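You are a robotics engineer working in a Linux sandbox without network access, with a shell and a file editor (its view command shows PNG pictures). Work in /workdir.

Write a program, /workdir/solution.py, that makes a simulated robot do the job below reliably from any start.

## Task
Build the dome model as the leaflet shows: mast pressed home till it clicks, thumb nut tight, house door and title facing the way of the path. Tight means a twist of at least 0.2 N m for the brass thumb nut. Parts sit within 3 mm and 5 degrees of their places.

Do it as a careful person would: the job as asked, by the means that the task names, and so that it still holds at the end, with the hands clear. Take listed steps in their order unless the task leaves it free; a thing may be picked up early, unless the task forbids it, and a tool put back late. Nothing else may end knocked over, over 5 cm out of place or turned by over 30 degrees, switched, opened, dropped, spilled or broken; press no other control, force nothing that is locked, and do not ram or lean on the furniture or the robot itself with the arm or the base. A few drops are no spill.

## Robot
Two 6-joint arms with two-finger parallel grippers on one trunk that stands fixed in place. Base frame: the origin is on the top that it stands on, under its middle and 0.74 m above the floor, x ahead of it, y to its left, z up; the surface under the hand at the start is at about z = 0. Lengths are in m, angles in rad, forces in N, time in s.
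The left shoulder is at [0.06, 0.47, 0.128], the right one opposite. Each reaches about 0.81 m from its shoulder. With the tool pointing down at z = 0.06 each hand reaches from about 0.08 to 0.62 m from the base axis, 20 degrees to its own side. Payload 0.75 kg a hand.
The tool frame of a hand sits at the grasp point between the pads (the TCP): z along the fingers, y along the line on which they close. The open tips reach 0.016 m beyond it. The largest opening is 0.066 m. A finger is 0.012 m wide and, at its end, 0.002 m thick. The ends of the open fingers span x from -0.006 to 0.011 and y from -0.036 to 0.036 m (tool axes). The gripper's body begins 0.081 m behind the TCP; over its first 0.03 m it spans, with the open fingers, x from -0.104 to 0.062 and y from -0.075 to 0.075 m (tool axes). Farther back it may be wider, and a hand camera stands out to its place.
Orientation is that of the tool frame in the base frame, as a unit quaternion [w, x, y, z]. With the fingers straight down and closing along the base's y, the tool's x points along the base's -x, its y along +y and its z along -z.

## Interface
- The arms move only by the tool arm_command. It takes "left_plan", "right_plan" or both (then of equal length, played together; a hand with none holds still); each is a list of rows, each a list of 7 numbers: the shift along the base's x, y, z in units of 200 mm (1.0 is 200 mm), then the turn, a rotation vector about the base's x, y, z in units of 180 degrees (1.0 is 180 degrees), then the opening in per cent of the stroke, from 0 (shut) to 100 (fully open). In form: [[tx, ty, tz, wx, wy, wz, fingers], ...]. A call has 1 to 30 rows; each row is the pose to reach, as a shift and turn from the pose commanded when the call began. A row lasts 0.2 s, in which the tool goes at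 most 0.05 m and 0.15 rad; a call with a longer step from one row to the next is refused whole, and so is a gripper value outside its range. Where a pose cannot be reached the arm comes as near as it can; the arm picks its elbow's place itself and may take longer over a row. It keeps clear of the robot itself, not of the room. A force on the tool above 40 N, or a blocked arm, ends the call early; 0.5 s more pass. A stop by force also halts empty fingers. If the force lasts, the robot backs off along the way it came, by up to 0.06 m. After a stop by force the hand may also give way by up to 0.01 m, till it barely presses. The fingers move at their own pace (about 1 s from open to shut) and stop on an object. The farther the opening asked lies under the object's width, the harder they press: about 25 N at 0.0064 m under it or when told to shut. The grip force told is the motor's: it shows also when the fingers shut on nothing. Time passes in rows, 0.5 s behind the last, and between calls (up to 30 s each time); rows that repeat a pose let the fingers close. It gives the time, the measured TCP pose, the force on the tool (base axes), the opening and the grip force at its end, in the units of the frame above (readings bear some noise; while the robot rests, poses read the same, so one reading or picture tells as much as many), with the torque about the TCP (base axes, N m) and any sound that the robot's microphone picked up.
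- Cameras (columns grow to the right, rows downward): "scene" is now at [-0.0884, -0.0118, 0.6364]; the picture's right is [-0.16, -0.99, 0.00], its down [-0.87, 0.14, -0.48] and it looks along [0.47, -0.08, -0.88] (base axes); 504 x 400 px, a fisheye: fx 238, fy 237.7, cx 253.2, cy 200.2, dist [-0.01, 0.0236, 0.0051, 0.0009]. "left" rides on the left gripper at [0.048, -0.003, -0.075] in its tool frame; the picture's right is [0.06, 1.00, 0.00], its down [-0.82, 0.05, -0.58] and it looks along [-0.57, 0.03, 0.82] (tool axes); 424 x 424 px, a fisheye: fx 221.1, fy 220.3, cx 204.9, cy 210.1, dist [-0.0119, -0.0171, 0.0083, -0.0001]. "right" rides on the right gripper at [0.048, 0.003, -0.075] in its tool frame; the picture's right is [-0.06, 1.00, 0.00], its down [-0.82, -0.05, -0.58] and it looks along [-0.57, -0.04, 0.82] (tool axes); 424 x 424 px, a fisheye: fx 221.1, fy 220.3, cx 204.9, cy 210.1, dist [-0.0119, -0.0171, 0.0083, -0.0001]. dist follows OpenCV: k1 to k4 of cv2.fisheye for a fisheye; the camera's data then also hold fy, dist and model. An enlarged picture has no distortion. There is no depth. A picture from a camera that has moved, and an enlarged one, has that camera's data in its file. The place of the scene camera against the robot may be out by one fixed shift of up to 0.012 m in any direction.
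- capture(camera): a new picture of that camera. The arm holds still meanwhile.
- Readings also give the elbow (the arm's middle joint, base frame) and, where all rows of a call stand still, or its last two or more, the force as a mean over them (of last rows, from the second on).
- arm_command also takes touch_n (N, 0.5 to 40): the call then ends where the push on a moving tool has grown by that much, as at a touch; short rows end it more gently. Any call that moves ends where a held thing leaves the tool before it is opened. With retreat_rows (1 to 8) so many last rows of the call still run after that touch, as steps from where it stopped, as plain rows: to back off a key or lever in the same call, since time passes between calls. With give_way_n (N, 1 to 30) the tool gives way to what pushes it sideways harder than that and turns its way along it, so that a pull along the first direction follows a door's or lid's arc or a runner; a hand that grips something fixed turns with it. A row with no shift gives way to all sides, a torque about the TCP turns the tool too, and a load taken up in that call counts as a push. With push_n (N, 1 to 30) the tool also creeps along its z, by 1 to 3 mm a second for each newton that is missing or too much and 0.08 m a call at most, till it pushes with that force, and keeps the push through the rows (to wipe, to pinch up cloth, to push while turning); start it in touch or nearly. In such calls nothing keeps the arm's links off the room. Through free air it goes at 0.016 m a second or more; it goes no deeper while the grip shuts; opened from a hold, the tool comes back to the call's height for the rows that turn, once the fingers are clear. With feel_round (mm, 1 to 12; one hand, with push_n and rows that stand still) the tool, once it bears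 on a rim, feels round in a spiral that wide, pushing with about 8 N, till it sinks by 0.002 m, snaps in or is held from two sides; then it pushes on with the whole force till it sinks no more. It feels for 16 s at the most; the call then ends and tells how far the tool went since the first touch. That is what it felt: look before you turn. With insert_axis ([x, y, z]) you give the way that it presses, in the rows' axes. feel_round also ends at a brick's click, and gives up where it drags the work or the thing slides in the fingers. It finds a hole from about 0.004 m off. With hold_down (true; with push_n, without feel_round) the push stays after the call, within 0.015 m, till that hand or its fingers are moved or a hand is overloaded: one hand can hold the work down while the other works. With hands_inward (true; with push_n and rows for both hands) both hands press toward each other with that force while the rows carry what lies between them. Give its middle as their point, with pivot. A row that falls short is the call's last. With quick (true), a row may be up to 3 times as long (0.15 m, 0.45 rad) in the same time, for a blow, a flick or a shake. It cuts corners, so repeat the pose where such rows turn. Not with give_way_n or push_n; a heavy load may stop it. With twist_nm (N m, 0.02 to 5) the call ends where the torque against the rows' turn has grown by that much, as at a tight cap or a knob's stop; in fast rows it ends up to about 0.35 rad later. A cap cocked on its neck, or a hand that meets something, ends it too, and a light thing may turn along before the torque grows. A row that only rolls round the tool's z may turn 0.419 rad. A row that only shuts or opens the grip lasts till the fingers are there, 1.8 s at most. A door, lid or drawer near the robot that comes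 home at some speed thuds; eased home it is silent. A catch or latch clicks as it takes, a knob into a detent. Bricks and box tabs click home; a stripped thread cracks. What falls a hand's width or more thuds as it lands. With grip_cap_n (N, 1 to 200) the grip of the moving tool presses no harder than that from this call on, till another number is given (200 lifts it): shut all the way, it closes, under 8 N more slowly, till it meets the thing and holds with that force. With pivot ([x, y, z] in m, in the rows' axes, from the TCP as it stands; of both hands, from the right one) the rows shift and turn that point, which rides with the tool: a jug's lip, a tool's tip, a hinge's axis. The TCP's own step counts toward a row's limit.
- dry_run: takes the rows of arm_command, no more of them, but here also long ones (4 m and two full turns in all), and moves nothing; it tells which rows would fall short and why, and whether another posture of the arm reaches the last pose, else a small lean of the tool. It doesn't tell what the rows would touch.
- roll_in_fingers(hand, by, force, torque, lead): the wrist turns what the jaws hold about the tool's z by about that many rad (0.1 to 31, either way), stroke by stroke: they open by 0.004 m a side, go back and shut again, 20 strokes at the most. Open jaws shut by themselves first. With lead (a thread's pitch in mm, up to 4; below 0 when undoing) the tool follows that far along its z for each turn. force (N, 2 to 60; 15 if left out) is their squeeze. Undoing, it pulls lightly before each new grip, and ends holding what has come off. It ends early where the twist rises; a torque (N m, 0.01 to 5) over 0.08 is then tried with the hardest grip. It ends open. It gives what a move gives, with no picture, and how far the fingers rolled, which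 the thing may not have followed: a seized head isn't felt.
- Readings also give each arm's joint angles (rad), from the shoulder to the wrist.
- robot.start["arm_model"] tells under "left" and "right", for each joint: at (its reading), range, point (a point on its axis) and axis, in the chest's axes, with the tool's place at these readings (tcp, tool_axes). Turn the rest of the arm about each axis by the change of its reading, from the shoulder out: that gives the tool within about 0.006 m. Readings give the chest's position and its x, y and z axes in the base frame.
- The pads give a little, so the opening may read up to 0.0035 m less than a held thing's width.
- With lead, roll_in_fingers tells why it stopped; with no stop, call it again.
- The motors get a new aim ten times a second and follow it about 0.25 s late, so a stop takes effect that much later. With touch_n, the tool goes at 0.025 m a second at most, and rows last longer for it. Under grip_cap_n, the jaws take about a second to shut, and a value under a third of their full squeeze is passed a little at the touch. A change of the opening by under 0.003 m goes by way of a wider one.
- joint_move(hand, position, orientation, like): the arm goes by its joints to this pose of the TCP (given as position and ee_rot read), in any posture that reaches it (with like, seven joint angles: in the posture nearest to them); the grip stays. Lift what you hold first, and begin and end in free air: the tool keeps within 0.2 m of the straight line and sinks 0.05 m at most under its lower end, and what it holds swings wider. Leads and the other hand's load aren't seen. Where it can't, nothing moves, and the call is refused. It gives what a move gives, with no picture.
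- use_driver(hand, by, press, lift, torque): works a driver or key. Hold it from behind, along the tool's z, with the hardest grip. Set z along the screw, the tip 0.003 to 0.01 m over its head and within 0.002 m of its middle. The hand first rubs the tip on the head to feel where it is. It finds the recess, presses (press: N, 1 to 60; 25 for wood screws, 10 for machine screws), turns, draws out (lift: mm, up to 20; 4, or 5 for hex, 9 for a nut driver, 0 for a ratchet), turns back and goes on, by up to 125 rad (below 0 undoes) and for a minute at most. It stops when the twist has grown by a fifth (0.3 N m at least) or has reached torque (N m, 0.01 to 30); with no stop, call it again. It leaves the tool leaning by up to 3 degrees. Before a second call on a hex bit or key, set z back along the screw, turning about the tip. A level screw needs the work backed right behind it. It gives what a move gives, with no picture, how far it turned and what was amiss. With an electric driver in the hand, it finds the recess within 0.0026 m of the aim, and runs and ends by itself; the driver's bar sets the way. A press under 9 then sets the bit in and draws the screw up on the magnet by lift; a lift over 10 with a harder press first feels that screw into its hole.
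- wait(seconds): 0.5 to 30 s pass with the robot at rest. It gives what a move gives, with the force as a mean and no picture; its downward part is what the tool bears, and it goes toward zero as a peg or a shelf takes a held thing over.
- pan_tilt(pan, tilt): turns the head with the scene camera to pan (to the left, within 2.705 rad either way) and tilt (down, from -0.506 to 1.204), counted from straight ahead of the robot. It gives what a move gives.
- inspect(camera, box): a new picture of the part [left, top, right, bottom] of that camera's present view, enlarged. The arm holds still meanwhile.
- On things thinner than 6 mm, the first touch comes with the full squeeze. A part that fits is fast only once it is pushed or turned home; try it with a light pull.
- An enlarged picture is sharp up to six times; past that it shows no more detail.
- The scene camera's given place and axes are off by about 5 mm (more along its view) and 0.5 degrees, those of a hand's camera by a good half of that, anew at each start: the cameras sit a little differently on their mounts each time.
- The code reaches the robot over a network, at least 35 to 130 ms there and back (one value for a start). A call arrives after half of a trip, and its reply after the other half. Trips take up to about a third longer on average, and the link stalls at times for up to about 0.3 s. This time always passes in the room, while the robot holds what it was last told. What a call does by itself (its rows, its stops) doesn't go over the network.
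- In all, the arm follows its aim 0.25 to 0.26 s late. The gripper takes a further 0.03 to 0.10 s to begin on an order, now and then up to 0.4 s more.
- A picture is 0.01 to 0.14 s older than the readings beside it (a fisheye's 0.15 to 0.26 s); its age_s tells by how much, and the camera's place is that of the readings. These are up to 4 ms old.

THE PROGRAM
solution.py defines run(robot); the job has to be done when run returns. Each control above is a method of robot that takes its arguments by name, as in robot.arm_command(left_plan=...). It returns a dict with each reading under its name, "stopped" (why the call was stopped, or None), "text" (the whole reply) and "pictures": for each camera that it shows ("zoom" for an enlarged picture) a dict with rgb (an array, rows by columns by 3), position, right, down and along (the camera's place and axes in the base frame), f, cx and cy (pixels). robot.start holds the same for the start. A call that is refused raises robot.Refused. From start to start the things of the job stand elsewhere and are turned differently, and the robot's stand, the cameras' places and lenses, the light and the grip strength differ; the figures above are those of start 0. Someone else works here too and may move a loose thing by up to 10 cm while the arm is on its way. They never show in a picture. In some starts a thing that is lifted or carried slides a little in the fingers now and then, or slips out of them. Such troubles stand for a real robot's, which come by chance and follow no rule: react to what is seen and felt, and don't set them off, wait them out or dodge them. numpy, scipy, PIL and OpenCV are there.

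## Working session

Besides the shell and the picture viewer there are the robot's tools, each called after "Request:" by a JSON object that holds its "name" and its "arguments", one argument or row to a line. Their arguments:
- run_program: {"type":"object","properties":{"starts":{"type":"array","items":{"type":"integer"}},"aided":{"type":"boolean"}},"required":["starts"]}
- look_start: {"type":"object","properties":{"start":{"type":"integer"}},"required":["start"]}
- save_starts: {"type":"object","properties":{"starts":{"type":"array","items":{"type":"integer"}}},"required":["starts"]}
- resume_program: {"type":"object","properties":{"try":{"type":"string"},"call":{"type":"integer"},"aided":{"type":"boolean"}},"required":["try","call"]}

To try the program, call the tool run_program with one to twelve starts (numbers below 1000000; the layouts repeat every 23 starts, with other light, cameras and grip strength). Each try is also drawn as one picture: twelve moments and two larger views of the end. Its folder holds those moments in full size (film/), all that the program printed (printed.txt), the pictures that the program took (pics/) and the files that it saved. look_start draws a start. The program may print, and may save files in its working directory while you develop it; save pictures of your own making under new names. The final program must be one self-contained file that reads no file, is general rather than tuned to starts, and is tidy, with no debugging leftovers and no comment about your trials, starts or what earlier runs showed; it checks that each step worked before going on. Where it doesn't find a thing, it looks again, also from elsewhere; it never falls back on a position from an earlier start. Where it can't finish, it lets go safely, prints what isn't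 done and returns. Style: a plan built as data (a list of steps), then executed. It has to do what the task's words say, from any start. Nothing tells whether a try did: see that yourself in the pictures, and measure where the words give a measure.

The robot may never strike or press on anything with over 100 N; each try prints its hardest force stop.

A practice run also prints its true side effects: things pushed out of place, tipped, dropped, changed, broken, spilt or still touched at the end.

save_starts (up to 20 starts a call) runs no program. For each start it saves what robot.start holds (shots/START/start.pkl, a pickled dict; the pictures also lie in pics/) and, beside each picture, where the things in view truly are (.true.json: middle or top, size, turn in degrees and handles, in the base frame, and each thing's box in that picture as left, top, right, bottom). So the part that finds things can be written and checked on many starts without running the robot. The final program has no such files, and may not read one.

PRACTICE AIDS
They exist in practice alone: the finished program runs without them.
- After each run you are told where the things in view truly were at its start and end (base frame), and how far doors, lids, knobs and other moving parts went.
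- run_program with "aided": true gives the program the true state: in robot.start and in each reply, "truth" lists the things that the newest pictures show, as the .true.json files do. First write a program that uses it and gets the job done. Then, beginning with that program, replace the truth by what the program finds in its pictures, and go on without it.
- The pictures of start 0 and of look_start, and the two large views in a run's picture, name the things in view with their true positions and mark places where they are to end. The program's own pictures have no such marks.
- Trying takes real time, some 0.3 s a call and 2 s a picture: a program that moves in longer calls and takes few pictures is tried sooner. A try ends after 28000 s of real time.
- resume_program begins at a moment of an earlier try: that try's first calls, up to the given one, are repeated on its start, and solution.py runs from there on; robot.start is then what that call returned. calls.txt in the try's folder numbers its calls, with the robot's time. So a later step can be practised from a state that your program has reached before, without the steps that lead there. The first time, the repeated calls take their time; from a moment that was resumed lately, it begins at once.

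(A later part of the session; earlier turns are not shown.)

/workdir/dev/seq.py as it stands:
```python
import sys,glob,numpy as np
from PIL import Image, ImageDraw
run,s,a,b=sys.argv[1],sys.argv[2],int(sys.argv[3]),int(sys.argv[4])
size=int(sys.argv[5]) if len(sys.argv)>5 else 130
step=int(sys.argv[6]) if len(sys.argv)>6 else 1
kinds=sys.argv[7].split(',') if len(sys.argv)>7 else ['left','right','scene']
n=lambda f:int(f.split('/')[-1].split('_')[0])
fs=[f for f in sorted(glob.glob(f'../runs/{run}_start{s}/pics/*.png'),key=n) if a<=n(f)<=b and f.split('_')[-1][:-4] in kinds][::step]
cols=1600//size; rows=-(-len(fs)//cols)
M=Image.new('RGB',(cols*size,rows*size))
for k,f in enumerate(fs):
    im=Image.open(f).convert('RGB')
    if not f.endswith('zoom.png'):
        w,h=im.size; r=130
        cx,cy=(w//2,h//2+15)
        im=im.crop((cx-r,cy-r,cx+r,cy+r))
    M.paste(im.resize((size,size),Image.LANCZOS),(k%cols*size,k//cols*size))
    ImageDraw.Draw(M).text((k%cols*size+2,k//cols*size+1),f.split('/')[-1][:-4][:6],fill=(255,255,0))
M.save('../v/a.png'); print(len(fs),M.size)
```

View /workdir/v/c.png

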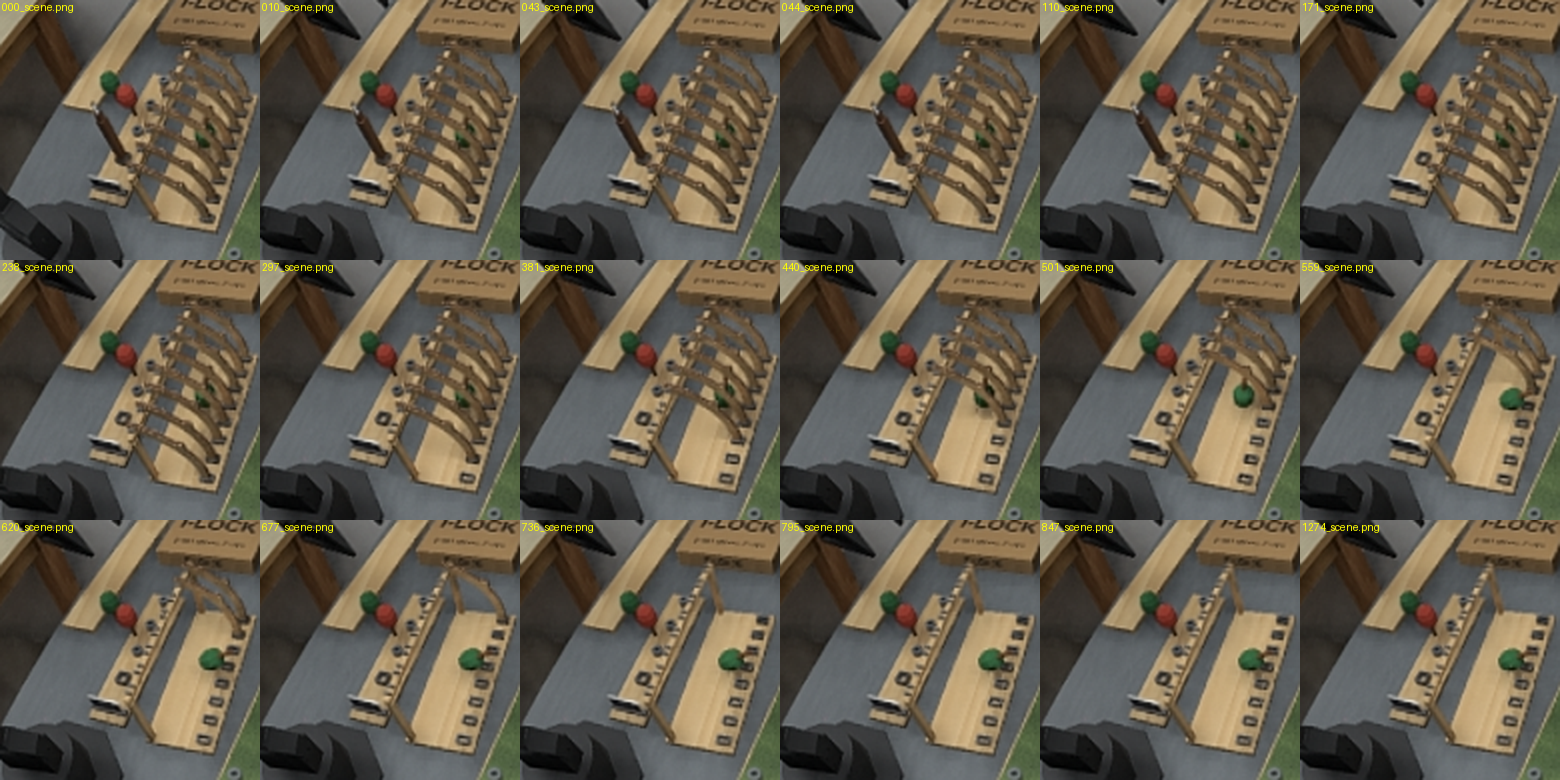

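```bash
cd /workdir/dev; python - <<'E'
import glob
n=lambda f:int(f.split('/')[-1].split('_')[0])
for s in range(100,112):
    sc=sorted(map(n,glob.glob(f'../runs/037_start{s}/pics/*_scene.png')))
    print(s,len(sc),sc[2],[b-a for a,b in zip(sc[2:],sc[3:])])
E
```

```text
100 36 43 [1, 66, 61, 67, 59, 84, 59, 61, 58, 61, 57, 59, 59, 52, 427, 55, 54, 56, 50, 50, 52, 50, 56, 49, 81, 52, 59, 48, 53, 53, 5, 97, 54]
101 23 37 [1, 79, 63, 66, 56, 63, 61, 56, 60, 58, 59, 58, 56, 440, 56, 53, 48, 60, 60, 52]
102 29 39 [1, 65, 65, 66, 57, 67, 62, 60, 59, 60, 58, 63, 65, 50, 21, 31, 30, 35, 64, 438, 51, 53, 62, 54, 60, 53]
103 26 38 [1, 12, 94, 65, 68, 58, 59, 58, 55, 59, 58, 59, 57, 61, 58, 57, 428, 53, 54, 58, 58, 60, 53]
104 27 39 [1, 59, 70, 65, 60, 57, 59, 61, 58, 61, 57, 57, 61, 59, 59, 64, 64, 440, 52, 53, 87, 60, 57, 56]
105 27 37 [1, 70, 66, 68, 59, 76, 58, 61, 23, 70, 80, 56, 59, 60, 59, 61, 58, 54, 440, 52, 54, 55, 53, 54]
106 22 38 [1, 63, 63, 67, 56, 63, 60, 59, 59, 62, 59, 57, 56, 14, 449, 50, 54, 56, 81]
107 26 37 [1, 68, 69, 56, 69, 84, 66, 61, 60, 59, 60, 59, 63, 55, 147, 54, 54, 446, 55, 58, 52, 59, 49]
108 26 37 [1, 69, 65, 66, 59, 54, 56, 61, 57, 60, 57, 59, 56, 1, 99, 80, 434, 52, 53, 52, 59, 53, 60]
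109 23 42 [1, 64, 63, 68, 60, 61, 60, 59, 59, 58, 57, 59, 59, 60, 433, 53, 59, 52, 53, 59]
110 26 41 [1, 17, 80, 64, 63, 60, 56, 54, 60, 58, 60, 58, 56, 56, 1, 72, 438, 51, 53, 57, 57, 51, 53]
111 25 36 [1, 10, 71, 64, 94, 55, 54, 64, 63, 59, 59, 56, 61, 61, 53, 431, 52, 52, 58, 51, 56, 52]
```

```bash
cd /workdir/dev; python - <<'E'
import glob
n=lambda f:int(f.split('/')[-1].split('_')[0])
for s in (102,103,104,105,107,110,111,106):
    print(s,sorted(map(n,glob.glob(f'../runs/037_start{s}/pics/*_scene.png'))))
E
python seq.py 037 102 780 1130 160; cp ../v/a.png ../v/d.png; python seq.py 037 105 490 730 160; cp ../v/a.png ../v/e.png
```

```text
102 [0, 10, 39, 40, 105, 170, 236, 293, 360, 422, 482, 541, 601, 659, 722, 787, 837, 858, 889, 919, 954, 1018, 1456, 1507, 1560, 1622, 1676, 1736, 1789]
103 [0, 11, 38, 39, 51, 145, 210, 278, 336, 395, 453, 508, 567, 625, 684, 741, 802, 860, 917, 1345, 1398, 1452, 1510, 1568, 1628, 1681]
104 [0, 10, 39, 40, 99, 169, 234, 294, 351, 410, 471, 529, 590, 647, 704, 765, 824, 883, 947, 1011, 1451, 1503, 1556, 1643, 1703, 1760, 1816]
105 [0, 10, 37, 38, 108, 174, 242, 301, 377, 435, 496, 519, 589, 669, 725, 784, 844, 903, 964, 1022, 1076, 1516, 1568, 1622, 1677, 1730, 1784]
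107 [0, 11, 37, 38, 106, 175, 231, 300, 384, 450, 511, 571, 630, 690, 749, 812, 867, 1014, 1068, 1122, 1568, 1623, 1681, 1733, 1792, 1841]
110 [0, 11, 41, 42, 59, 139, 203, 266, 326, 382, 436, 496, 554, 614, 672, 728, 784, 785, 857, 1295, 1346, 1399, 1456, 1513, 1564, 1617]
111 [0, 10, 36, 37, 47, 118, 182, 276, 331, 385, 449, 512, 571, 630, 686, 747, 808, 861, 1292, 1344, 1396, 1454, 1505, 1561, 1613]
106 [0, 11, 38, 39, 102, 165, 232, 288, 351, 411, 470, 529, 591, 650, 707, 763, 777, 1226, 1276, 1330, 1386, 1467]
41 (1600, 800)
29 (1600, 480)
```

View /workdir/v/d.png

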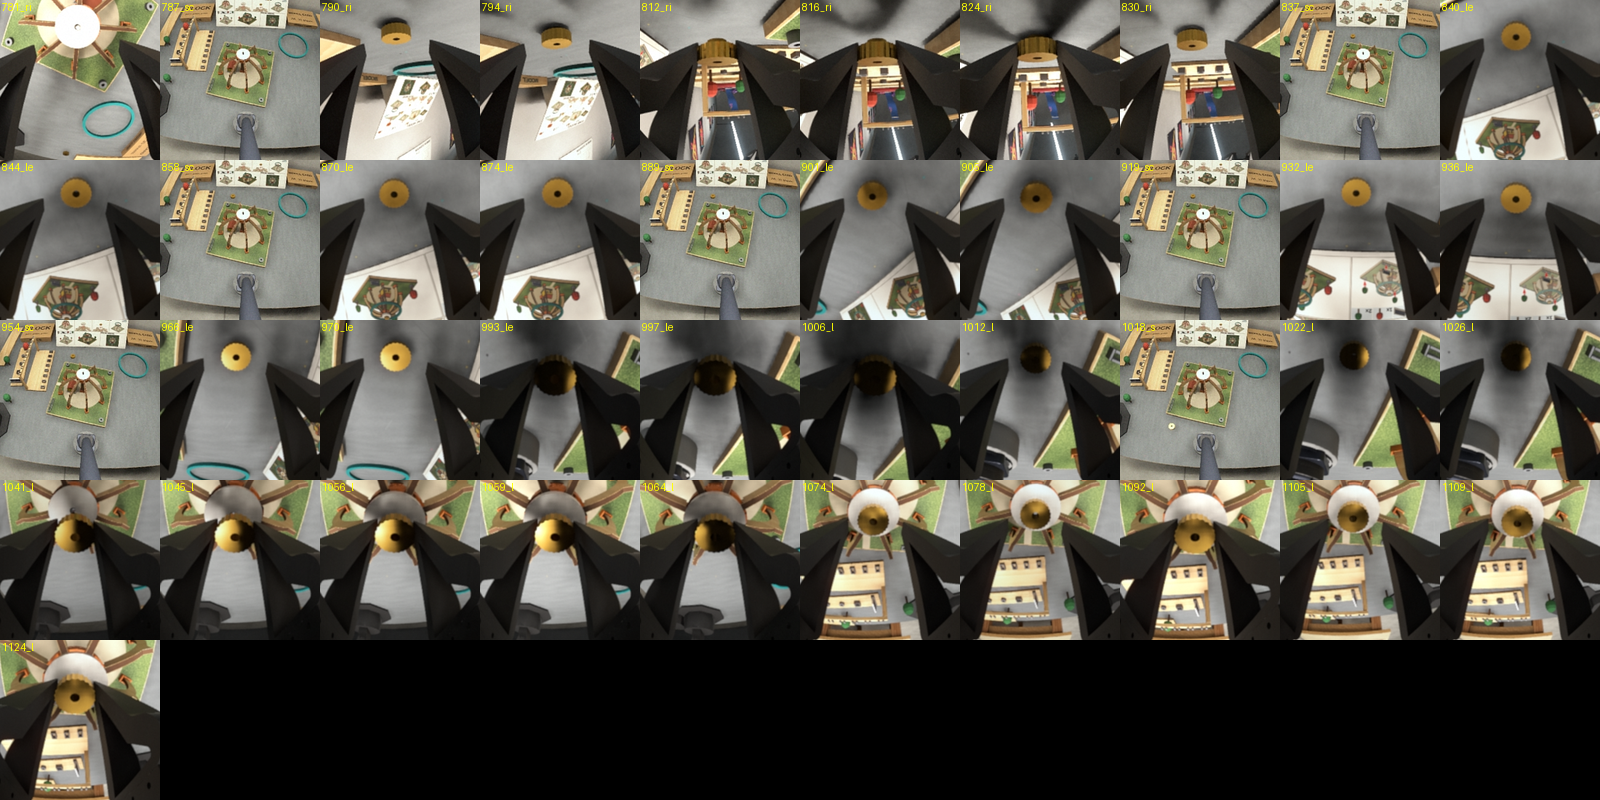

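View /workdir/v/e.png

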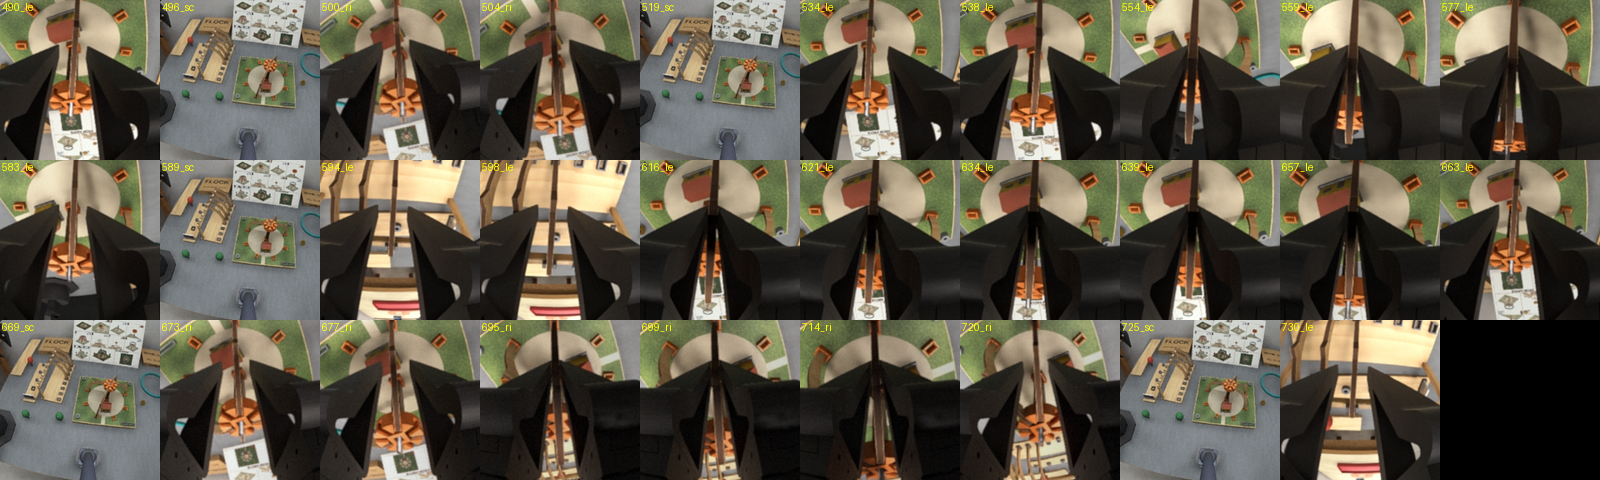

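```bash
cd /workdir/dev; sed -n '795,830p' ../runs/037_start102/calls.txt | awk '{printf "%s %s %s; ",$1,$2,$4}'; echo; sed -n 1876,2195p ../solution.py
```

```text
795 983.2 inspect; 796 983.4 inspect; 797 985.0 arm_command; 798 985.1 capture; 799 985.2 inspect; 800 985.4 inspect; 801 988.2 arm_command; 802 990.6 arm_command; 803 991.5 arm_command; 804 992.3 arm_command; 805 993.2 arm_command; 806 994.0 arm_command; 807 995.8 arm_command; 808 997.3 arm_command; 809 999.9 arm_command; 810 1003.1 arm_command; 811 1004.9 arm_command; 812 1005.0 capture; 813 1005.2 inspect; 814 1005.5 inspect; 815 1005.7 inspect; 816 1005.9 inspect; 817 1006.1 inspect; 818 1006.3 inspect; 819 1006.5 inspect; 820 1006.7 inspect; 821 1006.9 inspect; 822 1010.5 arm_command; 823 1012.3 arm_command; 824 1012.4 capture; 825 1012.5 inspect; 826 1012.7 inspect; 827 1014.3 arm_command; 828 1014.4 capture; 829 1014.6 inspect; 830 1014.7 inspect; 

NEAR_ENOUGH, STRAIGHT_ENOUGH, TIGHT = 3 * MM, 5 * DEG, 0.2
TRIES, ROUNDS, PROOFS = 5, 3, 2
LEAD, SPIN, SLIDE = MM / (2 * np.pi), 2.7, 40 * MM

# For the left hand: position, heading and lean of the poses from which its camera looks; the first is its rest.
LOOKOUTS = [((0.33, 0.4, 0.28), -95, 35), ((0.42, 0.3, 0.27), -30, 10), ((0.22, 0.28, 0.27), -120, 10),
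            ((0.38, 0.1, 0.28), -45, 22), ((0.25, 0.08, 0.3), -140, 10)]


def mm(x=0.0, y=0.0, z=0.0):
    return shift(x * MM, y * MM, z * MM)


def lookout(arm, index):
    (x, y, z), facing, lean = LOOKOUTS[index]
    side = np.sign(arm.link.shoulder[1])
    return shift(x, side * y, z) @ turn_z(side * facing * DEG) @ turn_y((180 - lean) * DEG)


def sits_at(part, place):
    off, turn = part.kind.misfit(inv(world_of(place)) @ part.world)
    return norm(off) < NEAR_ENOUGH and turn < STRAIGHT_ENOUGH


class Builder:
    """The skills that the steps of the plan are made of.

    tried: the poses at which an arm has failed in the present step. proofs: how often the nut has stood a tight twist.
    came_from, before: each part's place, and the scene, before it was picked up. homes: where the stands first stood.
    """

    def __init__(self, robot):
        self.board, rack, holder = Thing("board", BOARD), Thing("rack", RACK), Thing("holder", HOLDER)
        things = [self.board, Thing("leaflet", LEAFLET), rack, holder,
                  Thing("mast", MAST, parent=holder), Thing("title", TITLE, mm(*HOLDER_TITLE_AT), holder),
                  *(Thing(f"rib {k + 1}", RIB, mm(0, y), rack) for k, y in enumerate(RACK_ROW)),
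                  Thing("ring", RING), Thing("house", HOUSE), Thing("hub", HUB), Thing("disc", DISC), Thing("nut", NUT),
                  Thing("red tree", RED_TREE), Thing("green tree 1", GREEN_TREE), Thing("green tree 2", GREEN_TREE)]
        self.things, self.rig = {thing.name: thing for thing in things}, Rig(robot, things)
        self.trouble, self.tried, self.proofs = None, [], 0
        self.came_from, self.before, self.homes = {}, {}, {}

    # moving through free air

    def travel(self, arm, goal):
        path = way_to(self.rig, arm, goal)
        arm.forget_play()
        arm.follow(path, rest=2)

    def park(self, arm):
        """Takes the hand to the side, from where its camera watches the board."""
        if norm(gap_between(arm.hand.T, lookout(arm, 0))[:3]) > 0.06:
            arm.opening = 0.0 if arm.held else STROKE
            self.travel(arm, lookout(arm, 0))
        if arm.adrift:
            arm.anchor()

    def back_off(self, arm):
        """Gets a hand clear of the work after some trouble."""
        if arm.held and arm.has_lost_hold():
            arm.held.attach(None)
            arm.held.known, arm.held = False, None
        if room_of(self.rig, [arm.held]).round_load(arm, arm.q) < 0.7 * ROOMY:
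            if arm.held:
                arm.withdraw(0.045 * UP, -UP)
            else:
                arm.open_to(max(arm.opening, arm.gap + 14 * MM))
                arm.withdraw(-0.045 * arm.hand.T[:3, 2], -UP)

    # finding things

    def survey(self):
        """Finds everything with the scene camera, and sets all three cameras right against the board."""
        rig = self.rig
        for arm in rig.arms:
            self.park(arm)
        view = rig.camera.whole()
        if not rig.find(self.board, rig.camera, view, spread(15, 15, 1, 6)):
            raise Trouble("the board is not in view")
        rig.true_up_scene(self.board)
        for thing in rig.things[1:]:
            if thing.parent is None:
                rig.find(thing, rig.camera, view)
        for arm in rig.arms:
            if rig.fit([arm.camera.whole()], rig.stands(), {}, [self.board], reaches=(44, 16, 6, 3), tries=40):
                raise Trouble(f"the {arm.side} camera does not find the board")
        rig.outset = rig.latest = rig.snapshot()

    def look_round(self, part):
        """With the arms out of the way, finds again what is no longer where it was; the part is checked as well."""
        rig = self.rig
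        for arm in rig.arms:
            self.park(arm)
        things = [thing for thing in rig.things if thing.parent is None or thing is part]
        things = [thing for thing in things if not (thing.fast or rig.holder_of(thing))]
        rig.latest = rig.snapshot()
        for stands in (True, False):
            lost = [thing for thing in things
                    if (thing.kind in STANDS) == stands and not (thing.known and rig.still_there(thing))]
            for thing in lost:
                thing.known = False
            for thing in lost:
                if not (thing is part and part in self.before and rig.find_fallen(part, self.before[part])
                        or rig.find(thing, rig.camera, rig.latest.view)):
                    thing.known = bool(thing.parent) and thing.parent.known

    def hunt(self, thing):
        """Looks for a thing that the scene camera does not show, with the hands' cameras, from several places."""
        rig = self.rig
        for index, arm in itertools.product(range(len(LOOKOUTS)), rig.arms):
            if index and (arm.held or strain(arm, lookout(arm, index)) == np.inf):
                continue
            self.park(rig.other(arm))
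            self.travel(arm, lookout(arm, index))
            view = arm.camera.whole()
            rig.fit([view], rig.stands(), {}, [], reaches=(24, 10, 4))
            if rig.find(thing, arm.camera, view):
                return
        raise Trouble(f"the {thing.name} is nowhere to be seen")

    # picking up

    def close_in(self, part, arm, grasp):
        """Brings the open hand from its stand-off to the part, guided by the cameras, and shuts it."""
        def goal(back):
            return part.world @ grasp.T @ shift(z=-back)

        def look():
            focus = np.vstack([ball(apply(goal(0), PAD), 0.045), ball(part.middle, min(part.kind.radius, 0.05))])
            self.rig.look(arm, [part], focus)

        look()
        arm.move(goal(0.034), rest=2)
        look()
        arm.line_up(goal(0.02), [PAD], goal(0)[:3, 2], 1.2 * MM, 2 * DEG)
        arm.creep(goal(0), [PAD], goal(0)[:3, 2])
        arm.grip(part, grasp)

    def take(self, part, arm, grasp):
        self.tried.append((arm, part.world @ grasp.T))
        self.park(self.rig.other(arm))
        arm.opening = spare_for(grasp.width)
        self.travel(arm, part.world @ grasp.T @ shift(z=-grasp.stand_off))
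        self.close_in(part, arm, grasp)
        self.tried.pop()

    def pick_up(self, part, route):
        arm, grasp, *_ = route.next_leg()
        rise = route.rise(route.places[0])
        self.take(part, arm, grasp)
        now = inv(arm.hand.T) @ part.world @ grasp.T @ shift(*PAD)
        centred = pose(swing(now[:3, 1], Y) @ now[:3, :3], now[:3, 3] * (1, 0, 1))
        self.came_from[part], arm.held = Place(part.parent, part.T), part
        part.parent, part.T = arm.hand, centred @ inv(grasp.T @ shift(*PAD))
        arm.withdraw(rise * UP, arm.hand.T[:3, 2])

    # putting in

    def put(self, part, route):
        """Carries the held part to the next place of its route and lowers it there; returns that place."""
        arm, _, place, like = route.next_leg()
        kind, way = part.kind, -place.base.world[:3, 2] if place.base else -UP
        entry, needed = (kind.entry, [part, place.base]) if place.base else (0, [part])

        def goal(up):
            return shift(*-way * up) @ world_of(place) @ like @ inv(part.T)

        def look():
            focus = np.vstack([ball(point, 0.03) for point in (*apply(world_of(place), kind.marks), part.middle)])
            if arm.has_lost_hold():
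                raise Trouble(f"the {part.name} has slipped from the fingers")
            self.rig.look(arm, needed, focus)

        self.tried.append((arm, goal(0)))
        self.park(self.rig.other(arm))
        self.travel(arm, goal(max(route.rise(place), entry + 0.025)))
        if arm.adrift:
            arm.anchor()
        look()
        for _ in range(3):
            arm.move(goal(entry + 16 * MM), rest=2)
            look()
            marks = apply(inv(goal(0)) @ world_of(place), kind.marks)
            arm.line_up(goal(entry + 6 * MM), marks, way, kind.play if place.base else 3 * MM)
            height = arm.creep(goal(0), marks, way, 4 * MM)
            look()
            off = kind.misfit(inv(world_of(place)) @ part.world)[0]
            if not place.base or off[2] < kind.drive + 2.5 * MM and norm(off[:2]) < 4 * MM:
                self.tried.pop()
                return place
            arm.withdraw(-way * (entry - height + 20 * MM), way)
        raise Trouble(f"the {part.name} does not go in")

    def let_go(self, arm, place):
        part = arm.held
        if part:
            arm.slide(3 * MM * UP)
            part.attach(place.base, world_of(place) if part.fast else None)
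            arm.held = None
        gap, back = min(spare_for(arm.grasp.width), arm.gap + 14 * MM), -arm.grasp.stand_off * arm.hand.T[:3, 2]
        if part and not place.base:
            room, poses = room_of(self.rig, [part]), [shift(*back * k / 2) @ arm.hand.T for k in range(3)]
            gap += 18 * MM * all(room.round_hand(T, gap + 18 * MM) > 5 * MM for T in poses)
        arm.open_to(gap)
        arm.withdraw(back, -UP)

    def press_home(self, arm, place):
        """Pushes the mast down in small steps till its catch is heard to take, then eases off."""
        top, pushed = arm.hand.at[2], 0.0
        while not self.rig.latched:
            if pushed > 35 * MM:
                raise Trouble("the mast has not clicked")
            arm.slide(-3 * MM * UP)
            pushed += 3 * MM
        arm.slide(max(0, pushed - (top - arm.hand.at[2]) - 3 * MM) * UP)
        self.things["mast"].fast = True
        self.let_go(arm, place)

    def offset_of(self, nut, arm, place):
        self.rig.look(arm, [nut], ball(nut.middle, 0.04))
        return nut.at - world_of(place)[:3, 3]

    def press_again(self, nut, arm, place):
        """Presses a mast that has popped out of its catch home by the nut; it takes only when it stands upright."""
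        for attempt in range(10):
            if not self.rig.latched:
                search = 0.15 * MM * attempt * turn_z(2.4 * attempt)[:3, 0]
                arm.slide(search - self.offset_of(nut, arm, place) * (1, 1, 0))
                arm.bear_down(dab=5)

    def grip_again(self, nut, arm, place):
        """Lets go of the nut, rolls back above it and grips it anew; returns the twist that the joint takes by itself."""
        arm.open_to(arm.grasp.width + 12 * MM)
        arm.slide(0.036 * UP)
        arm.roll(-SPIN - 0.15 - arm.spin)
        idle = arm.roll(0.25)
        now, seat = inv(world_of(place)) @ arm.hand.T, inv(world_of(place)) @ nut.world
        upright = pose(swing(now[:3, 2], -UP) @ now[:3, :3], seat[:3, 3] + UP * (NUT.pinches[0][0][2] + PAD[2]))
        self.close_in(nut, arm, arm.grasp._replace(T=inv(seat) @ upright))
        return idle

    def wring(self, arm, height, idle, last):
        """One stroke on the nut, in small steps near its seat; returns the most twist that the fingers gave it.

        A tight nut works its way out of fingers that slip on it and drags the mast aside, so they slip only a little.
        """
        twists, least_gap, slipped = [last], arm.gap - 1.2 * MM, 0.0
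        while arm.spin < SPIN - 0.1 and arm.gap > least_gap and slipped < 0.55:
            stiff = height < 2 * MM and (twists[-1] > TIGHT / 2 or max(twists) > 0.75 * TIGHT)
            angle = min(0.1 if stiff else 0.3 if height < 2 * MM else 1.2, SPIN - arm.spin)
            twists.append(abs(arm.roll(angle, angle * LEAD) - idle))
            height, slipped = height - angle * LEAD, slipped + angle * stiff
        return max(twists[1:], default=0)

    def screw_down(self, arm, place):
        """Turns the nut stroke by stroke, watching it sink; the hand bears down so as not to pull the mast out.

        Once the nut is seated and stiff, every other stroke tries whether it stands more than a tight twist.
        """
        nut, twist = self.things["nut"], 0
        nut.attach(place.base)
        arm.held, nut.fast, start = None, True, self.offset_of(nut, arm, place)[2]
        idles = [arm.roll(0.12) if start > 2.5 * MM else self.grip_again(nut, arm, place)]
        for stroke in range(30):
            arm.bear_down()
            height = self.offset_of(nut, arm, place)[2]
            if stroke > 3 and height > max(start, NUT.drive) - 1.2 * MM:
                nut.fast = False
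                raise Trouble("the nut does not catch the thread")
            if stroke % 2 and twist > 0.7 * TIGHT and height < 2.5 * MM:
                self.proofs += arm.is_resisted(1.05 * TIGHT)
            elif self.proofs < PROOFS:
                twist = self.wring(arm, height, np.median(idles), twist)
            self.press_again(nut, arm, place)
            if self.proofs >= PROOFS:
                break
            idles.append(self.grip_again(nut, arm, place))
        if self.proofs < PROOFS or not self.rig.latched:
            raise Trouble("the nut does not get tight" if self.rig.latched else "the mast has popped out of its catch")
        self.let_go(arm, place)

    def check(self, part, place, arm):
        """Looks at the part that the hand has just left; returns whether it sits at the place."""
        self.rig.look(arm, [part], ball(part.middle, part.kind.radius + 0.015), [place.base] * bool(place.base))
        return sits_at(part, place)

    # whole steps

    def places_for(self, step):
        """The step's free seats, the one that is farthest for the nearer arm first, and its waiting places."""
        part, base = self.things[step.part], self.things[step.base]
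        taken = [thing.at for thing in self.rig.riders(base) if thing.kind is part.kind and thing is not part]
        free = [Place(base, T) for T in step.seats if all(norm((base.world @ T)[:3, 3] - at) > 0.02 for at in taken)]
        shoulder = min((arm.link.shoulder for arm in self.rig.arms), key=lambda point: norm(point - part.at))
        free.sort(key=lambda place: -norm(world_of(place)[:3, 3] - shoulder))
        return free + [Place(base, T) for T in step.waits]

    def best_slide(self, step):
        """The stand, its shift, the arm and the grasp of the slide that opens the best route for the step's part."""
        part, options = self.things[step.part], []

        def cost_after(stand, by):
            load = {thing: thing.T for thing in self.rig.known() if not thing.parent and stand.bears(thing.middle)}
            for thing, T in load.items():
                thing.T = shift(*by) @ T
            seat, *sockets = self.places_for(step)
            cost = Route(self.rig, part, seat, sockets).best()[0]
            for thing, T in load.items():
                thing.T = T
            return cost

        if cost_after(self.board, 0 * UP) < np.inf:
            return None
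        for stand, length, angle in itertools.product(self.rig.stands(), (0.6 * SLIDE, 0.8 * SLIDE, SLIDE),
                                                      np.arange(0, 360, 22.5)):
            by = length * (stand.world @ turn_z(angle * DEG))[:3, 0]
            astray = norm(stand.at + by - self.homes.setdefault(stand, stand.at))
            if (stand is self.board or stand.bears(part.middle)) and astray < SLIDE + MM:
                cost, arm, grasp = hold_for_sliding(self.rig, stand, by)
```

```bash
cd /workdir/dev; cat mk.sh; cat e6.py; cat final.py; ls ../src; cat tr.py | head -40
```

```text
#!/bin/bash
# usage: mk.sh file...   (src modules below 90 + debug + given dev files)
cd /workdir; cat src/[0-8]*.py dev/debug.py "$@" > solution.py; python -m py_compile solution.py && wc -l solution.py

def run(robot):
    guarded(robot,main)
import glob,re,ast
s=''.join(open(f).read() for f in sorted(glob.glob('/workdir/src/[0-8]*.py')))
s=''.join(l for l in s.splitlines(True) if not re.match(r'\s*trace(_fit|_dbg)?\(',l))
assert s.count('def main(builder):\n')==1
s=s.replace('def main(builder):\n','def run(robot):\n    builder = Builder(robot)\n')
assert 'trace' not in s
tree=ast.parse(s); open('/workdir/solution.py','w').write(s)
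import collections
names=collections.Counter(re.findall(r'[A-Za-z_]\w*',s))
defs=[n.name for n in ast.walk(tree) if isinstance(n,(ast.FunctionDef,ast.ClassDef))]+[t.id for n in tree.body if isinstance(n,ast.Assign) for x in n.targets for t in ast.walk(x) if isinstance(t,ast.Name)]+[a.asname or a.name for n in tree.body if isinstance(n,(ast.Import,ast.ImportFrom)) for a in n.names]
print('once:',[d for d in defs if names[d]<2])
for f in ast.walk(tree):
    if isinstance(f,ast.FunctionDef):
        st={n.id for n in ast.walk(f) if isinstance(n,ast.Name) and isinstance(n.ctx,ast.Store)}|{a.arg for a in f.args.args}; ld={n.id for n in ast.walk(f) if isinstance(n,ast.Name) and isinstance(n.ctx,ast.Load)}
        if st-ld-{'_','self'}: print('unused',f.name,st-ld-{'_','self'})
at={n.attr for n in ast.walk(tree) if isinstance(n,ast.Attribute) and isinstance(n.ctx,ast.Store)}-{n.attr for n in ast.walk(tree) if isinstance(n,ast.Attribute) and isinstance(n.ctx,ast.Load)}; print('attrs never read',at)
print(len(s.splitlines()),'lines; longest',max(map(len,s.splitlines())),'over 125:',sum(len(l)>125 for l in s.splitlines()))
10_geometry.py
20_shapes.py
25_parts.py
27_kinds.py
30_fit.py
35_find.py
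37_fallen.py
40_kinematics.py
45_arm.py
50_rig.py
60_plan.py
70_work.py
80_steps.py
"""tr.py RUN[:START] [from_call [to_call]] [-v]: condensed trace"""
import sys,re,glob
v='-v' in sys.argv; a=[x for x in sys.argv[1:] if x!='-v']; r,_,s=a[0].partition(':')
lo=int(a[1]) if len(a)>1 else 0; hi=int(a[2]) if len(a)>2 else 1e9
import numpy as np; cr=[]
def nums(x): return np.array(re.findall(r'-?\d+\.?\d*',x),float)
for d in sorted(glob.glob(f'/workdir/runs/{int(r):03d}_start{s or "*"}')):
  print('==',d.split('/')[-1]); n=0; out=''
  for l in open(d+'/trace.txt'):
    m=re.match(r'\[(\d+) (\d+)s\] +(.*)',l); t=m.group(3) if m else l.strip(); n=int(m.group(1)) if m else n
    if not lo<=n<=hi: continue
    t=re.sub(r' +',' ',t).replace('[ ','['); w=t.split(' ')[0]
    if v: print(n,t[:230]); continue
    if w in('line','creep'):
        x=nums(re.search(r'\[(.*?)\]',t).group(1)).reshape(-1,3); e=np.linalg.norm(x,axis=1).max()
        if w=='line': out+=f' L{e:.1f}'+'T'*t.endswith('T'); cr=[]
        else: cr.append((float(t.split()[1]),e)); out=re.sub(r' C\S*$','',out)+f' C{cr[0][0]:.0f}>{cr[-1][0]:.1f}/{max(c[1] for c in cr):.1f}'
    elif w=='fit':
        sup=[float(x) for x in re.findall(r':(\d\.\d+)',t)]
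        if 'MISSED' in t or min(sup[:1])<0.6: out+=f' F{n}'+('!' if 'MISSED' in t else '')+f'({sup[0]:.2f})'
    elif w=='find':
        if n>40 or float(t.split()[-1].split('/')[0])<0.6: out+=' {'+t.split('[')[0][5:]+t.split()[-1]+'}'
    elif w=='plan':
        p=re.findall(r"\((\d+), '(.)', \d+, (\d+)\)",t)
        if 'shut' not in out or 'check' in out or 'TROUBLE' in out: print(out); out=f'{n} '+t.split('[')[0][5:]+''.join(f'{b}{c}'+(f'@{a_} ' if i%2 and a_!='1' else '') for i,(a_,b,c) in enumerate(p))
    elif w=='shut': out+=' shut'+t.split()[-2]
    elif w=='near': pass
    elif w=='nut': x=nums(t); out+=f' N{x[2]:.1f}(h{np.hypot(*x[4:6]):.1f},{x[6]:.0f})'
    elif w=='wring': x=nums(t); out+=f' W{x[0]:.2f}:'+(','.join(f'{v:.0f}' for v in x[-9:]) if x[1:].max()>8 else f'{x[1:].max():.0f}')
    elif w in('lowered','check'):
        x=nums(re.findall(r'\[([^\[\]]*)\]',t)[-1]); out+=f' {w[:5]}({np.hypot(*x[:2]):.1f},z{x[2]:.1f},{np.linalg.norm(x[3:]):.1f}d)'
    elif w=='leg':
        x=nums(t); out+=f' G{np.linalg.norm(x[:3]):.0f}'*int(np.linalg.norm(x[:3])>20)
    else: out+=f' |{n} '+t[:200].replace('>> arm_command ','')
  print(out)
```

```bash
cd /workdir; cat src/45_arm.py | sed -n 25,270p; cat dev/debug.py | head -80
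```

```text
    def whole(self):
        return View(self.rig.call("capture", camera=self.name)["pictures"][self.name], self.eye)

    def close_up(self, points):
        """An enlarged picture of these points, or None if they are out of view."""
        pixels, size = self.lens.pixels(points), self.lens.size
        middle = (pixels.min(0) + pixels.max(0)) / 2
        if not self.lens.inside(middle, 10):
            return None
        half = np.clip(np.ptp(pixels, axis=0).max() / 2, size[0] / 12, 130)
        middle = np.clip(middle, half, size - half)
        box = [int(x) for x in (*(middle - half), *(middle + half))]
        return View(self.rig.call("inspect", camera=self.name, box=box)["pictures"]["zoom"], self.eye)


class Arm:
    """One arm: where its hand truly is, and how to bring it to a pose in spite of soft, sticky joints.

    The true pose differs from the reading by a shift of the base, an offset in each joint and some play in the
    hand. These fifteen errors are learnt from the pictures.
    """

    def __init__(self, rig, side):
        start = rig.robot.start
        self.rig, self.side = rig, side
        self.link = Linkage(start["arm_model"][side], np.array(start["chest position"]))
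        self.hand = Body(side + " hand", PALM)
        self.fingers = {s: Body("finger", shape, parent=self.hand) for s, shape in FINGERS.items()}
        self.camera = Camera(rig, side, self.hand)
        self.errors = np.zeros(15)
        self.cov = block_diag(np.diag([10, 10, 3]) ** 2 * MM ** 2, np.diag([1.5, 1, 1, 3, 2, 3]) ** 2 * DEG ** 2, PLAY)
        self.opening, self.held, self.grasp = STROKE, None, None
        self.aimed, self.adrift = tool_reading(start, side), True
        self.read(start)

    def read(self, reply):
        """Takes the readings; the tool's position is told more finely than the joints, so it refines them."""
        q = np.array(reply[self.side + "_joint angles"])[JOINTS]
        T, J = self.link.jacobian(q)
        miss = reply[self.side + "_position"] - T[:3, 3]
        self.q = q + J[:3].T @ np.linalg.solve(J[:3] @ J[:3].T + 0.01 * np.eye(3), miss)
        self.gap = reply[self.side + "_finger_gap"]
        self.hand.T = self.pose_at(self.q)
        for side, finger in self.fingers.items():
            finger.T = shift(0, side * self.gap / 2)

    def pose_at(self, q):
        return shift(*self.errors[:3]) @ self.link.forward(q + self.errors[3:9]) @ nudge(self.errors[9:])

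    def angles_for(self, T):
        """The joint readings at which the hand is truly at this pose, or at each of these."""
        return self.link.inverse(shift(*-self.errors[:3]) @ T @ inv(nudge(self.errors[9:]))) - self.errors[3:9]

    def _slopes(self):
        T, J = self.link.jacobian(self.q + self.errors[3:9])
        return np.c_[block_diag(T[:3, :3].T, T[:3, :3].T) @ np.c_[np.eye(6, 3), J], np.eye(6)]

    def doubt(self):
        slopes = self._slopes()
        return slopes @ self.cov @ slopes.T

    def learn(self, left):
        """Takes in the hand's pose as a fit has set it; left is the covariance that the fit leaves."""
        seen, before = self.hand.T, self.doubt()
        gain = self.cov @ self._slopes().T @ np.linalg.inv(before)
        self.errors += gain @ six_of(inv(self.pose_at(self.q)) @ seen)
        self.errors[9:] = six_of(nudge(self.errors[9:]) @ inv(self.pose_at(self.q)) @ seen)
        self.cov -= gain @ (before - left) @ gain.T
        self.cov[9:, 9:] += 0.3 * PLAY

    def forget_play(self):
        self.errors[9:] = 0
        self.cov = block_diag(self.cov[:9, :9] + np.diag([0.3 * MM] * 3 + [0.05 * DEG] * 6) ** 2, PLAY)
        self.hand.T = self.pose_at(self.q)

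    def rows(self, shifts):
        return {self.side + "_plan": [[*(six / ROW_UNITS).tolist(), 100 * self.opening / STROKE] for six in shifts]}

    def send(self, shifts, strict=True):
        """One call with a row for each of these shifts and turns, which count from the present aim."""
        reply = self.rig.call("arm_command", **self.rows(shifts))
        short = "out of reach" in reply["text"]
        self.aimed, self.adrift = moved_by(self.aimed, shifts[-1]), self.adrift or short or bool(reply["stopped"])
        if reply["stopped"] or short and strict:
            raise Trouble(f"the {self.side} arm was stopped: {reply['stopped'] or 'out of reach'}")
        return reply

    def barred(self, poses):
        """Asks the robot which of these poses it would refuse, coming to them in turn from well in front."""
        ends = self.angles_for(np.array(poses))
        corners, shifts = [self.q, np.r_[ends[0, 0], 0.2, 1.2, 0, 1.6, ends[0, 5]], ends[0]], [np.zeros(6)]
        for q in [*np.linspace(*corners[:2], 9)[1:], *np.linspace(*corners[1:], 5)[1:-1], *ends]:
            six = gap_between(self.aimed, self.link.forward(q))
            turns = [six[3:] + 2 * np.pi * k * unit(six[3:]) for k in (-1, 0, 1)]
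            shifts.append(np.r_[six[:3], min(turns, key=lambda turn: norm(turn - shifts[-1][3:]))])
        short = re.search(r"fall short: row ([\d, ]+)", self.rig.call("dry_run", **self.rows(shifts[1:]))["text"])
        short = [int(row) for row in short[1].split(",")] if short else []
        return [row in short for row in range(len(shifts) - len(poses), len(shifts))]

    def anchor(self):
        """Sends the arm to where it is, so that its aim is known."""
        self.aimed, self.adrift = self.link.forward(self.q), False
        x, y, z, w = Rotation.from_matrix(self.aimed[:3, :3]).as_quat().tolist()
        self.rig.call("joint_move", hand=self.side, position=self.aimed[:3, 3].tolist(), orientation=[w, x, y, z],
                      like=np.insert(self.q, 2, 0).tolist())

    @property
    def spin(self):
        """The last joint's angle, counted the way that a nut is tightened."""
        return self.q[5] * (self.link.axes[5] @ self.link.tool[:3, 2])

    def roll(self, angle, sink=0.0):
        """Turns the last joint alone, while the hand sinks by so much; returns the twist that it reads at the end."""
        calls = int(abs(angle) / 3) + 1
        for _ in range(calls):
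            shares = np.linspace(0, 1 / calls, int(abs(angle) / calls / 0.4) + 2)[1:, None]
            rows = shares * np.r_[self.aim(-sink * UP)[:3], angle * self.aimed[:3, 2]]
            reply = self.send([*rows, *rows[-1:].repeat(4, 0)])
        return float(reply[self.side + "_moment"][2])

    def is_resisted(self, twist):
        """Rolls slowly a short way; tells whether the robot's stop on this torque, which leaves out friction, ended it."""
        rows = np.linspace(0, np.r_[0, 0, 0, 0.75 * self.aimed[:3, 2]], 16)[1:]
        stopped = self.rig.call("arm_command", **self.rows(rows), twist_nm=twist)["stopped"]
        self.anchor()
        trace("proof", stopped)
        return "torque grew" in str(stopped)

    def follow(self, path, rest=0):
        """Moves through these joint angles, then rests for some rows; each leg makes up for what the last missed."""
        poses = [self.link.forward(q) for q in [self.q, *path]]
        cuts = sorted({0, len(path), *range(len(path) - 3, 3, -10)})
        for first, last in zip(cuts, cuts[1:]):
            leg = poses[max(first, 1):last + 1] + poses[-1:] * rest * (last == len(path))
            self.send([gap_between(self.link.forward(self.q), T) for T in leg], strict=False)
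            miss = gap_between(self.link.forward(self.q), poses[last])
            trace("   leg", miss / U)
            if norm(miss[:3]) > 0.045 or norm(miss[3:]) > 0.14:
                raise Trouble(f"the {self.side} arm fell short")

    def sweep(self, corners, stride=0.035, turn=0.12):
        """Joint angles along straight lines through these, near enough to each other to be rows."""
        path = []
        for q0, q1 in zip(corners, corners[1:]):
            poses = [self.link.forward(q) for q in np.linspace(q0, q1, 7)]
            gaps = 6 * np.linalg.norm([gap_between(a, b).reshape(2, 3) for a, b in zip(poses, poses[1:])], axis=2)
            path += list(np.linspace(q0, q1, int((gaps / (stride, turn)).max()) + 2)[1:])
        return path

    def move(self, goal, stride=0.012, rest=0):
        """Goes to the pose along a straight line."""
        gap = gap_between(self.hand.T, goal)
        count = int(max(norm(gap[:3]) / stride, norm(gap[3:]) / 0.06)) + 1
        path = self.angles_for(np.array([moved_by(self.hand.T, gap * (i + 1) / count) for i in range(count)]))
        if not (path[:, 2].min() > 0.29 and np.abs(np.diff([self.q, *path], axis=0)).max() < 0.6):
            raise Trouble(f"the {self.side} arm cannot reach along a straight line")
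        self.follow(path, rest)

    def rates(self, by, turn=(0, 0, 0)):
        """The changes of the joints for a small true shift and turn of the hand."""
        J = self.link.jacobian(self.q + self.errors[3:9])[1]
        return J.T @ np.linalg.solve(J @ J.T + 2e-5 * np.eye(6), np.r_[by, turn])

    def aim(self, by, turn=(0, 0, 0)):
        """The row for a small true shift and turn; the joints follow a row with no turn in it most evenly."""
        return self.link.jacobian(self.q)[1] @ self.rates(by, turn) * np.repeat([1, norm(turn) > 0], 3)

    def slide(self, by):
        count = int(norm(by) / 0.006) + 1
        self.send(np.linspace(0, self.aim(by), count + 1)[1:])

    def withdraw(self, by, came):
        """Moves by so much after it came in that direction; first the joints that reverse take up their slack."""
        slack = self.link.jacobian(self.q)[1] @ (SLACK * (np.sign(self.rates(by)) - np.sign(self.rates(came))) / 2)
        self.send(slack + np.linspace(0, 1, int(norm(by) / 0.006) + 3)[:, None] ** 1.5 * self.aim(by))

    def bear_down(self, dab=0.0):
        """Aims the shoulder so low that its friction cannot hold the hand up; dab is a brief push beyond that, in N."""
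        J = self.link.jacobian(self.q)[1]
        eased = J[:, 1] * (self.q[1] - SAG - self.link.inverse(self.aimed)[1])
        push = -dab * J[:, 1:3] @ J[2, 1:3] / STIFFNESS
        self.send([eased + share * push for share in (0, 0.5, 1, 1, 1, 0.5, 0)])

    def misses(self, goal, points, way):
        """From these points of the hand to where the goal puts them: how far along the way, and each one's rest."""
        misses = apply(goal, points) - apply(self.hand.T, points)
        return misses.mean(0) @ way, misses - np.outer(misses @ way, way)

    def line_up(self, goal, points, way, within, turn_within=1.2 * DEG):
        """Brings these points of the hand onto their lines along the way, at about the goal.

        Friction holds each joint back by the same amount whenever it comes from the same side. So the hand takes
        the same short run-up again and again, each time aimed by what it missed before.
        """
        travel = self.rates(way * 20 * MM)[:3]
        travel = np.where(travel < -2e-3, -1, 1) * np.maximum(np.abs(travel), (0.022, 0, 0.028))
        _, joints, axes = self.link.frames(self.q)
        run_up = np.r_[travel @ np.cross(axes[:3], joints[4] - joints[:3]), 0, 0, 0]
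        for attempt in range(9):
            (ahead, aside), turn = self.misses(goal, points, way), gap_between(self.hand.T, goal)[3:]
            ease, worst = 1 + max(0, attempt - 2) / 5, np.linalg.norm(aside, axis=1).max()
            uneven = np.linalg.norm(aside - aside.mean(0), axis=1).max()
            askew = norm(turn) > turn_within * ease or uneven > 0.7 * within * ease
            trace("   line", round(ahead / MM, 1), aside.ravel() / MM, turn / DEG, "T" * bool(askew))
            if attempt and worst < within * ease and not askew:
                return
            turn *= askew and (attempt > 0 or norm(turn) > 2 * DEG)
            lever = self.hand.T[:3, :3] @ np.mean(points, 0)
            by = aside.mean(0) + (ahead - 3 * MM * (attempt == 0)) * way - cross(turn, lever)
            top = self.aim(by, turn) - run_up
            self.send([*np.linspace(0, top, int(norm(top[:3]) / 0.01) + 2)[1:],
                       *(top + share * run_up for share in RUN_UP)])

    def creep(self, goal, points, way, beyond=0.0):
        """Goes along the way in small steps to the goal, or so far beyond, unless it is held up; returns what lacks."""
        (ahead, aside), lead = self.misses(goal, points, way), 0.0
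        while lead < 4.5 * MM and ahead + beyond > 0.8 * MM:
            step = min(3 * MM, ahead + beyond)
            self.slide(step * way + np.clip(0.5 * aside.mean(0), -0.12 * step, 0.12 * step))
            before, (ahead, aside) = ahead, self.misses(goal, points, way)
            lead = max(0.0, 0.8 * lead + max(step, 1.5 * MM) - (before - ahead))
            trace("   creep", round(ahead / MM, 1), aside.ravel() / MM, round(lead / MM, 1), self.rig.robot.last[self.side + "_wrist_force"])
        return ahead

    def grip(self, part, grasp):
        self.open_to(0)
        self.grasp = grasp
        trace("shut", part.name, round(self.gap / MM, 1), [0])
        if self.has_lost_hold() or self.gap > grasp.width + 2.5 * MM:
            raise Trouble(f"the fingers have missed the {part.name}")

    def has_lost_hold(self):
        return self.gap < max(MM, 0.9 * self.grasp.width - 4 * MM)

    def open_to(self, gap):
        self.opening = float(np.clip(gap, 0, STROKE))
        self.send([np.zeros(6)] * 3)


import pickle, time, traceback
U=np.array([MM]*3+[DEG]*3); np.set_printoptions(precision=1,suppress=True,linewidth=200,sign=' ')
class Tap:
    """logs calls; keeps last reading"""
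    me=None
    def __init__(s,robot): s._r=robot; s.start=robot.start; s.Refused=robot.Refused; s.n=0; s.log=[]; s.last=robot.start; s.fits=[]; Tap.me=s; s.t0=time.time(); s.out=open('trace.txt','w')
    def __getattr__(s,name):
        def f(**k):
            r=getattr(s._r,name)(**k); s.n+=1
            if 'left_position' in r: s.last=r
            for p in (r.get('pictures') or {}).values(): p['rgb']=np.ascontiguousarray(p['rgb']); PICN[p['rgb'].ctypes.data]=s.n
            odd=[l for l in r['text'].split('\n') if not l.startswith(('left_','right_','time:','chest','head pan','left joints','right joints'))] if 'left_position' in r else []
            if odd: trace('   >>',name,' | '.join(odd)[:400])
            s.log.append((s.n,name,k,{a:b for a,b in r.items() if a!='pictures'}))
            return r
        return f
    def save(s,x=None): pickle.dump((s.log,s.fits,x),open('log.pkl','wb')); pickle.dump(s.start,open('start.pkl','wb'))
PICN={}
def trace(*a):
    t=Tap.me
    print(f'[{t.n} {t.last["time"]:.0f}s]' if t else '',*a,file=t.out if t else None,flush=True)
def trace_fit(rig,fit,views,before,missed):
    ns=[PICN.get(v.rgb.ctypes.data,0) for v in views]
    trace('  fit',ns,'MISSED' if missed else '',' '.join(f'{b.name}:{fit.support(b):.2f}' for b in fit.wanted),'|',' '.join(f'{b.name}{np.round(six_of(inv(T)@b.T)/U,1)}'.replace('  ',' ') for T,b in zip(before,fit.free) if (getattr(b,"kind",None) not in (RACK,HOLDER))))
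    if Tap.me: Tap.me.fits.append(dict(ns=ns,eyes=[v.eye.world for v in views],wanted=[b.name for b in fit.wanted],poses={b.name:b.world for b in rig.known()},parents={b.name:(b.parent and b.parent.name,b.fast) for b in rig.things},scene_eye=rig.camera.eye.T,covs=[a.cov.copy() for a in rig.arms],grasps=[a.grasp and tuple(a.grasp) for a in rig.arms],hands=[(a.hand.T,a.gap,a.errors.copy(),a.q) for a in rig.arms],free={b.name:T for b,T in zip(fit.free,before)}))
def guarded(robot,f):
    t=Tap(robot); b=Builder(t)
    try: f(b)
    except Exception: traceback.print_exc(file=t.out); print(traceback.format_exc().strip().split('\n')[-1])
    trace('real',round(time.time()-t.t0),'cpu',round(time.process_time())); t.save({n:(x.world,x.known) for n,x in b.things.items()})
DBG={}
def trace_dbg(*a): DBG['last']=a
```

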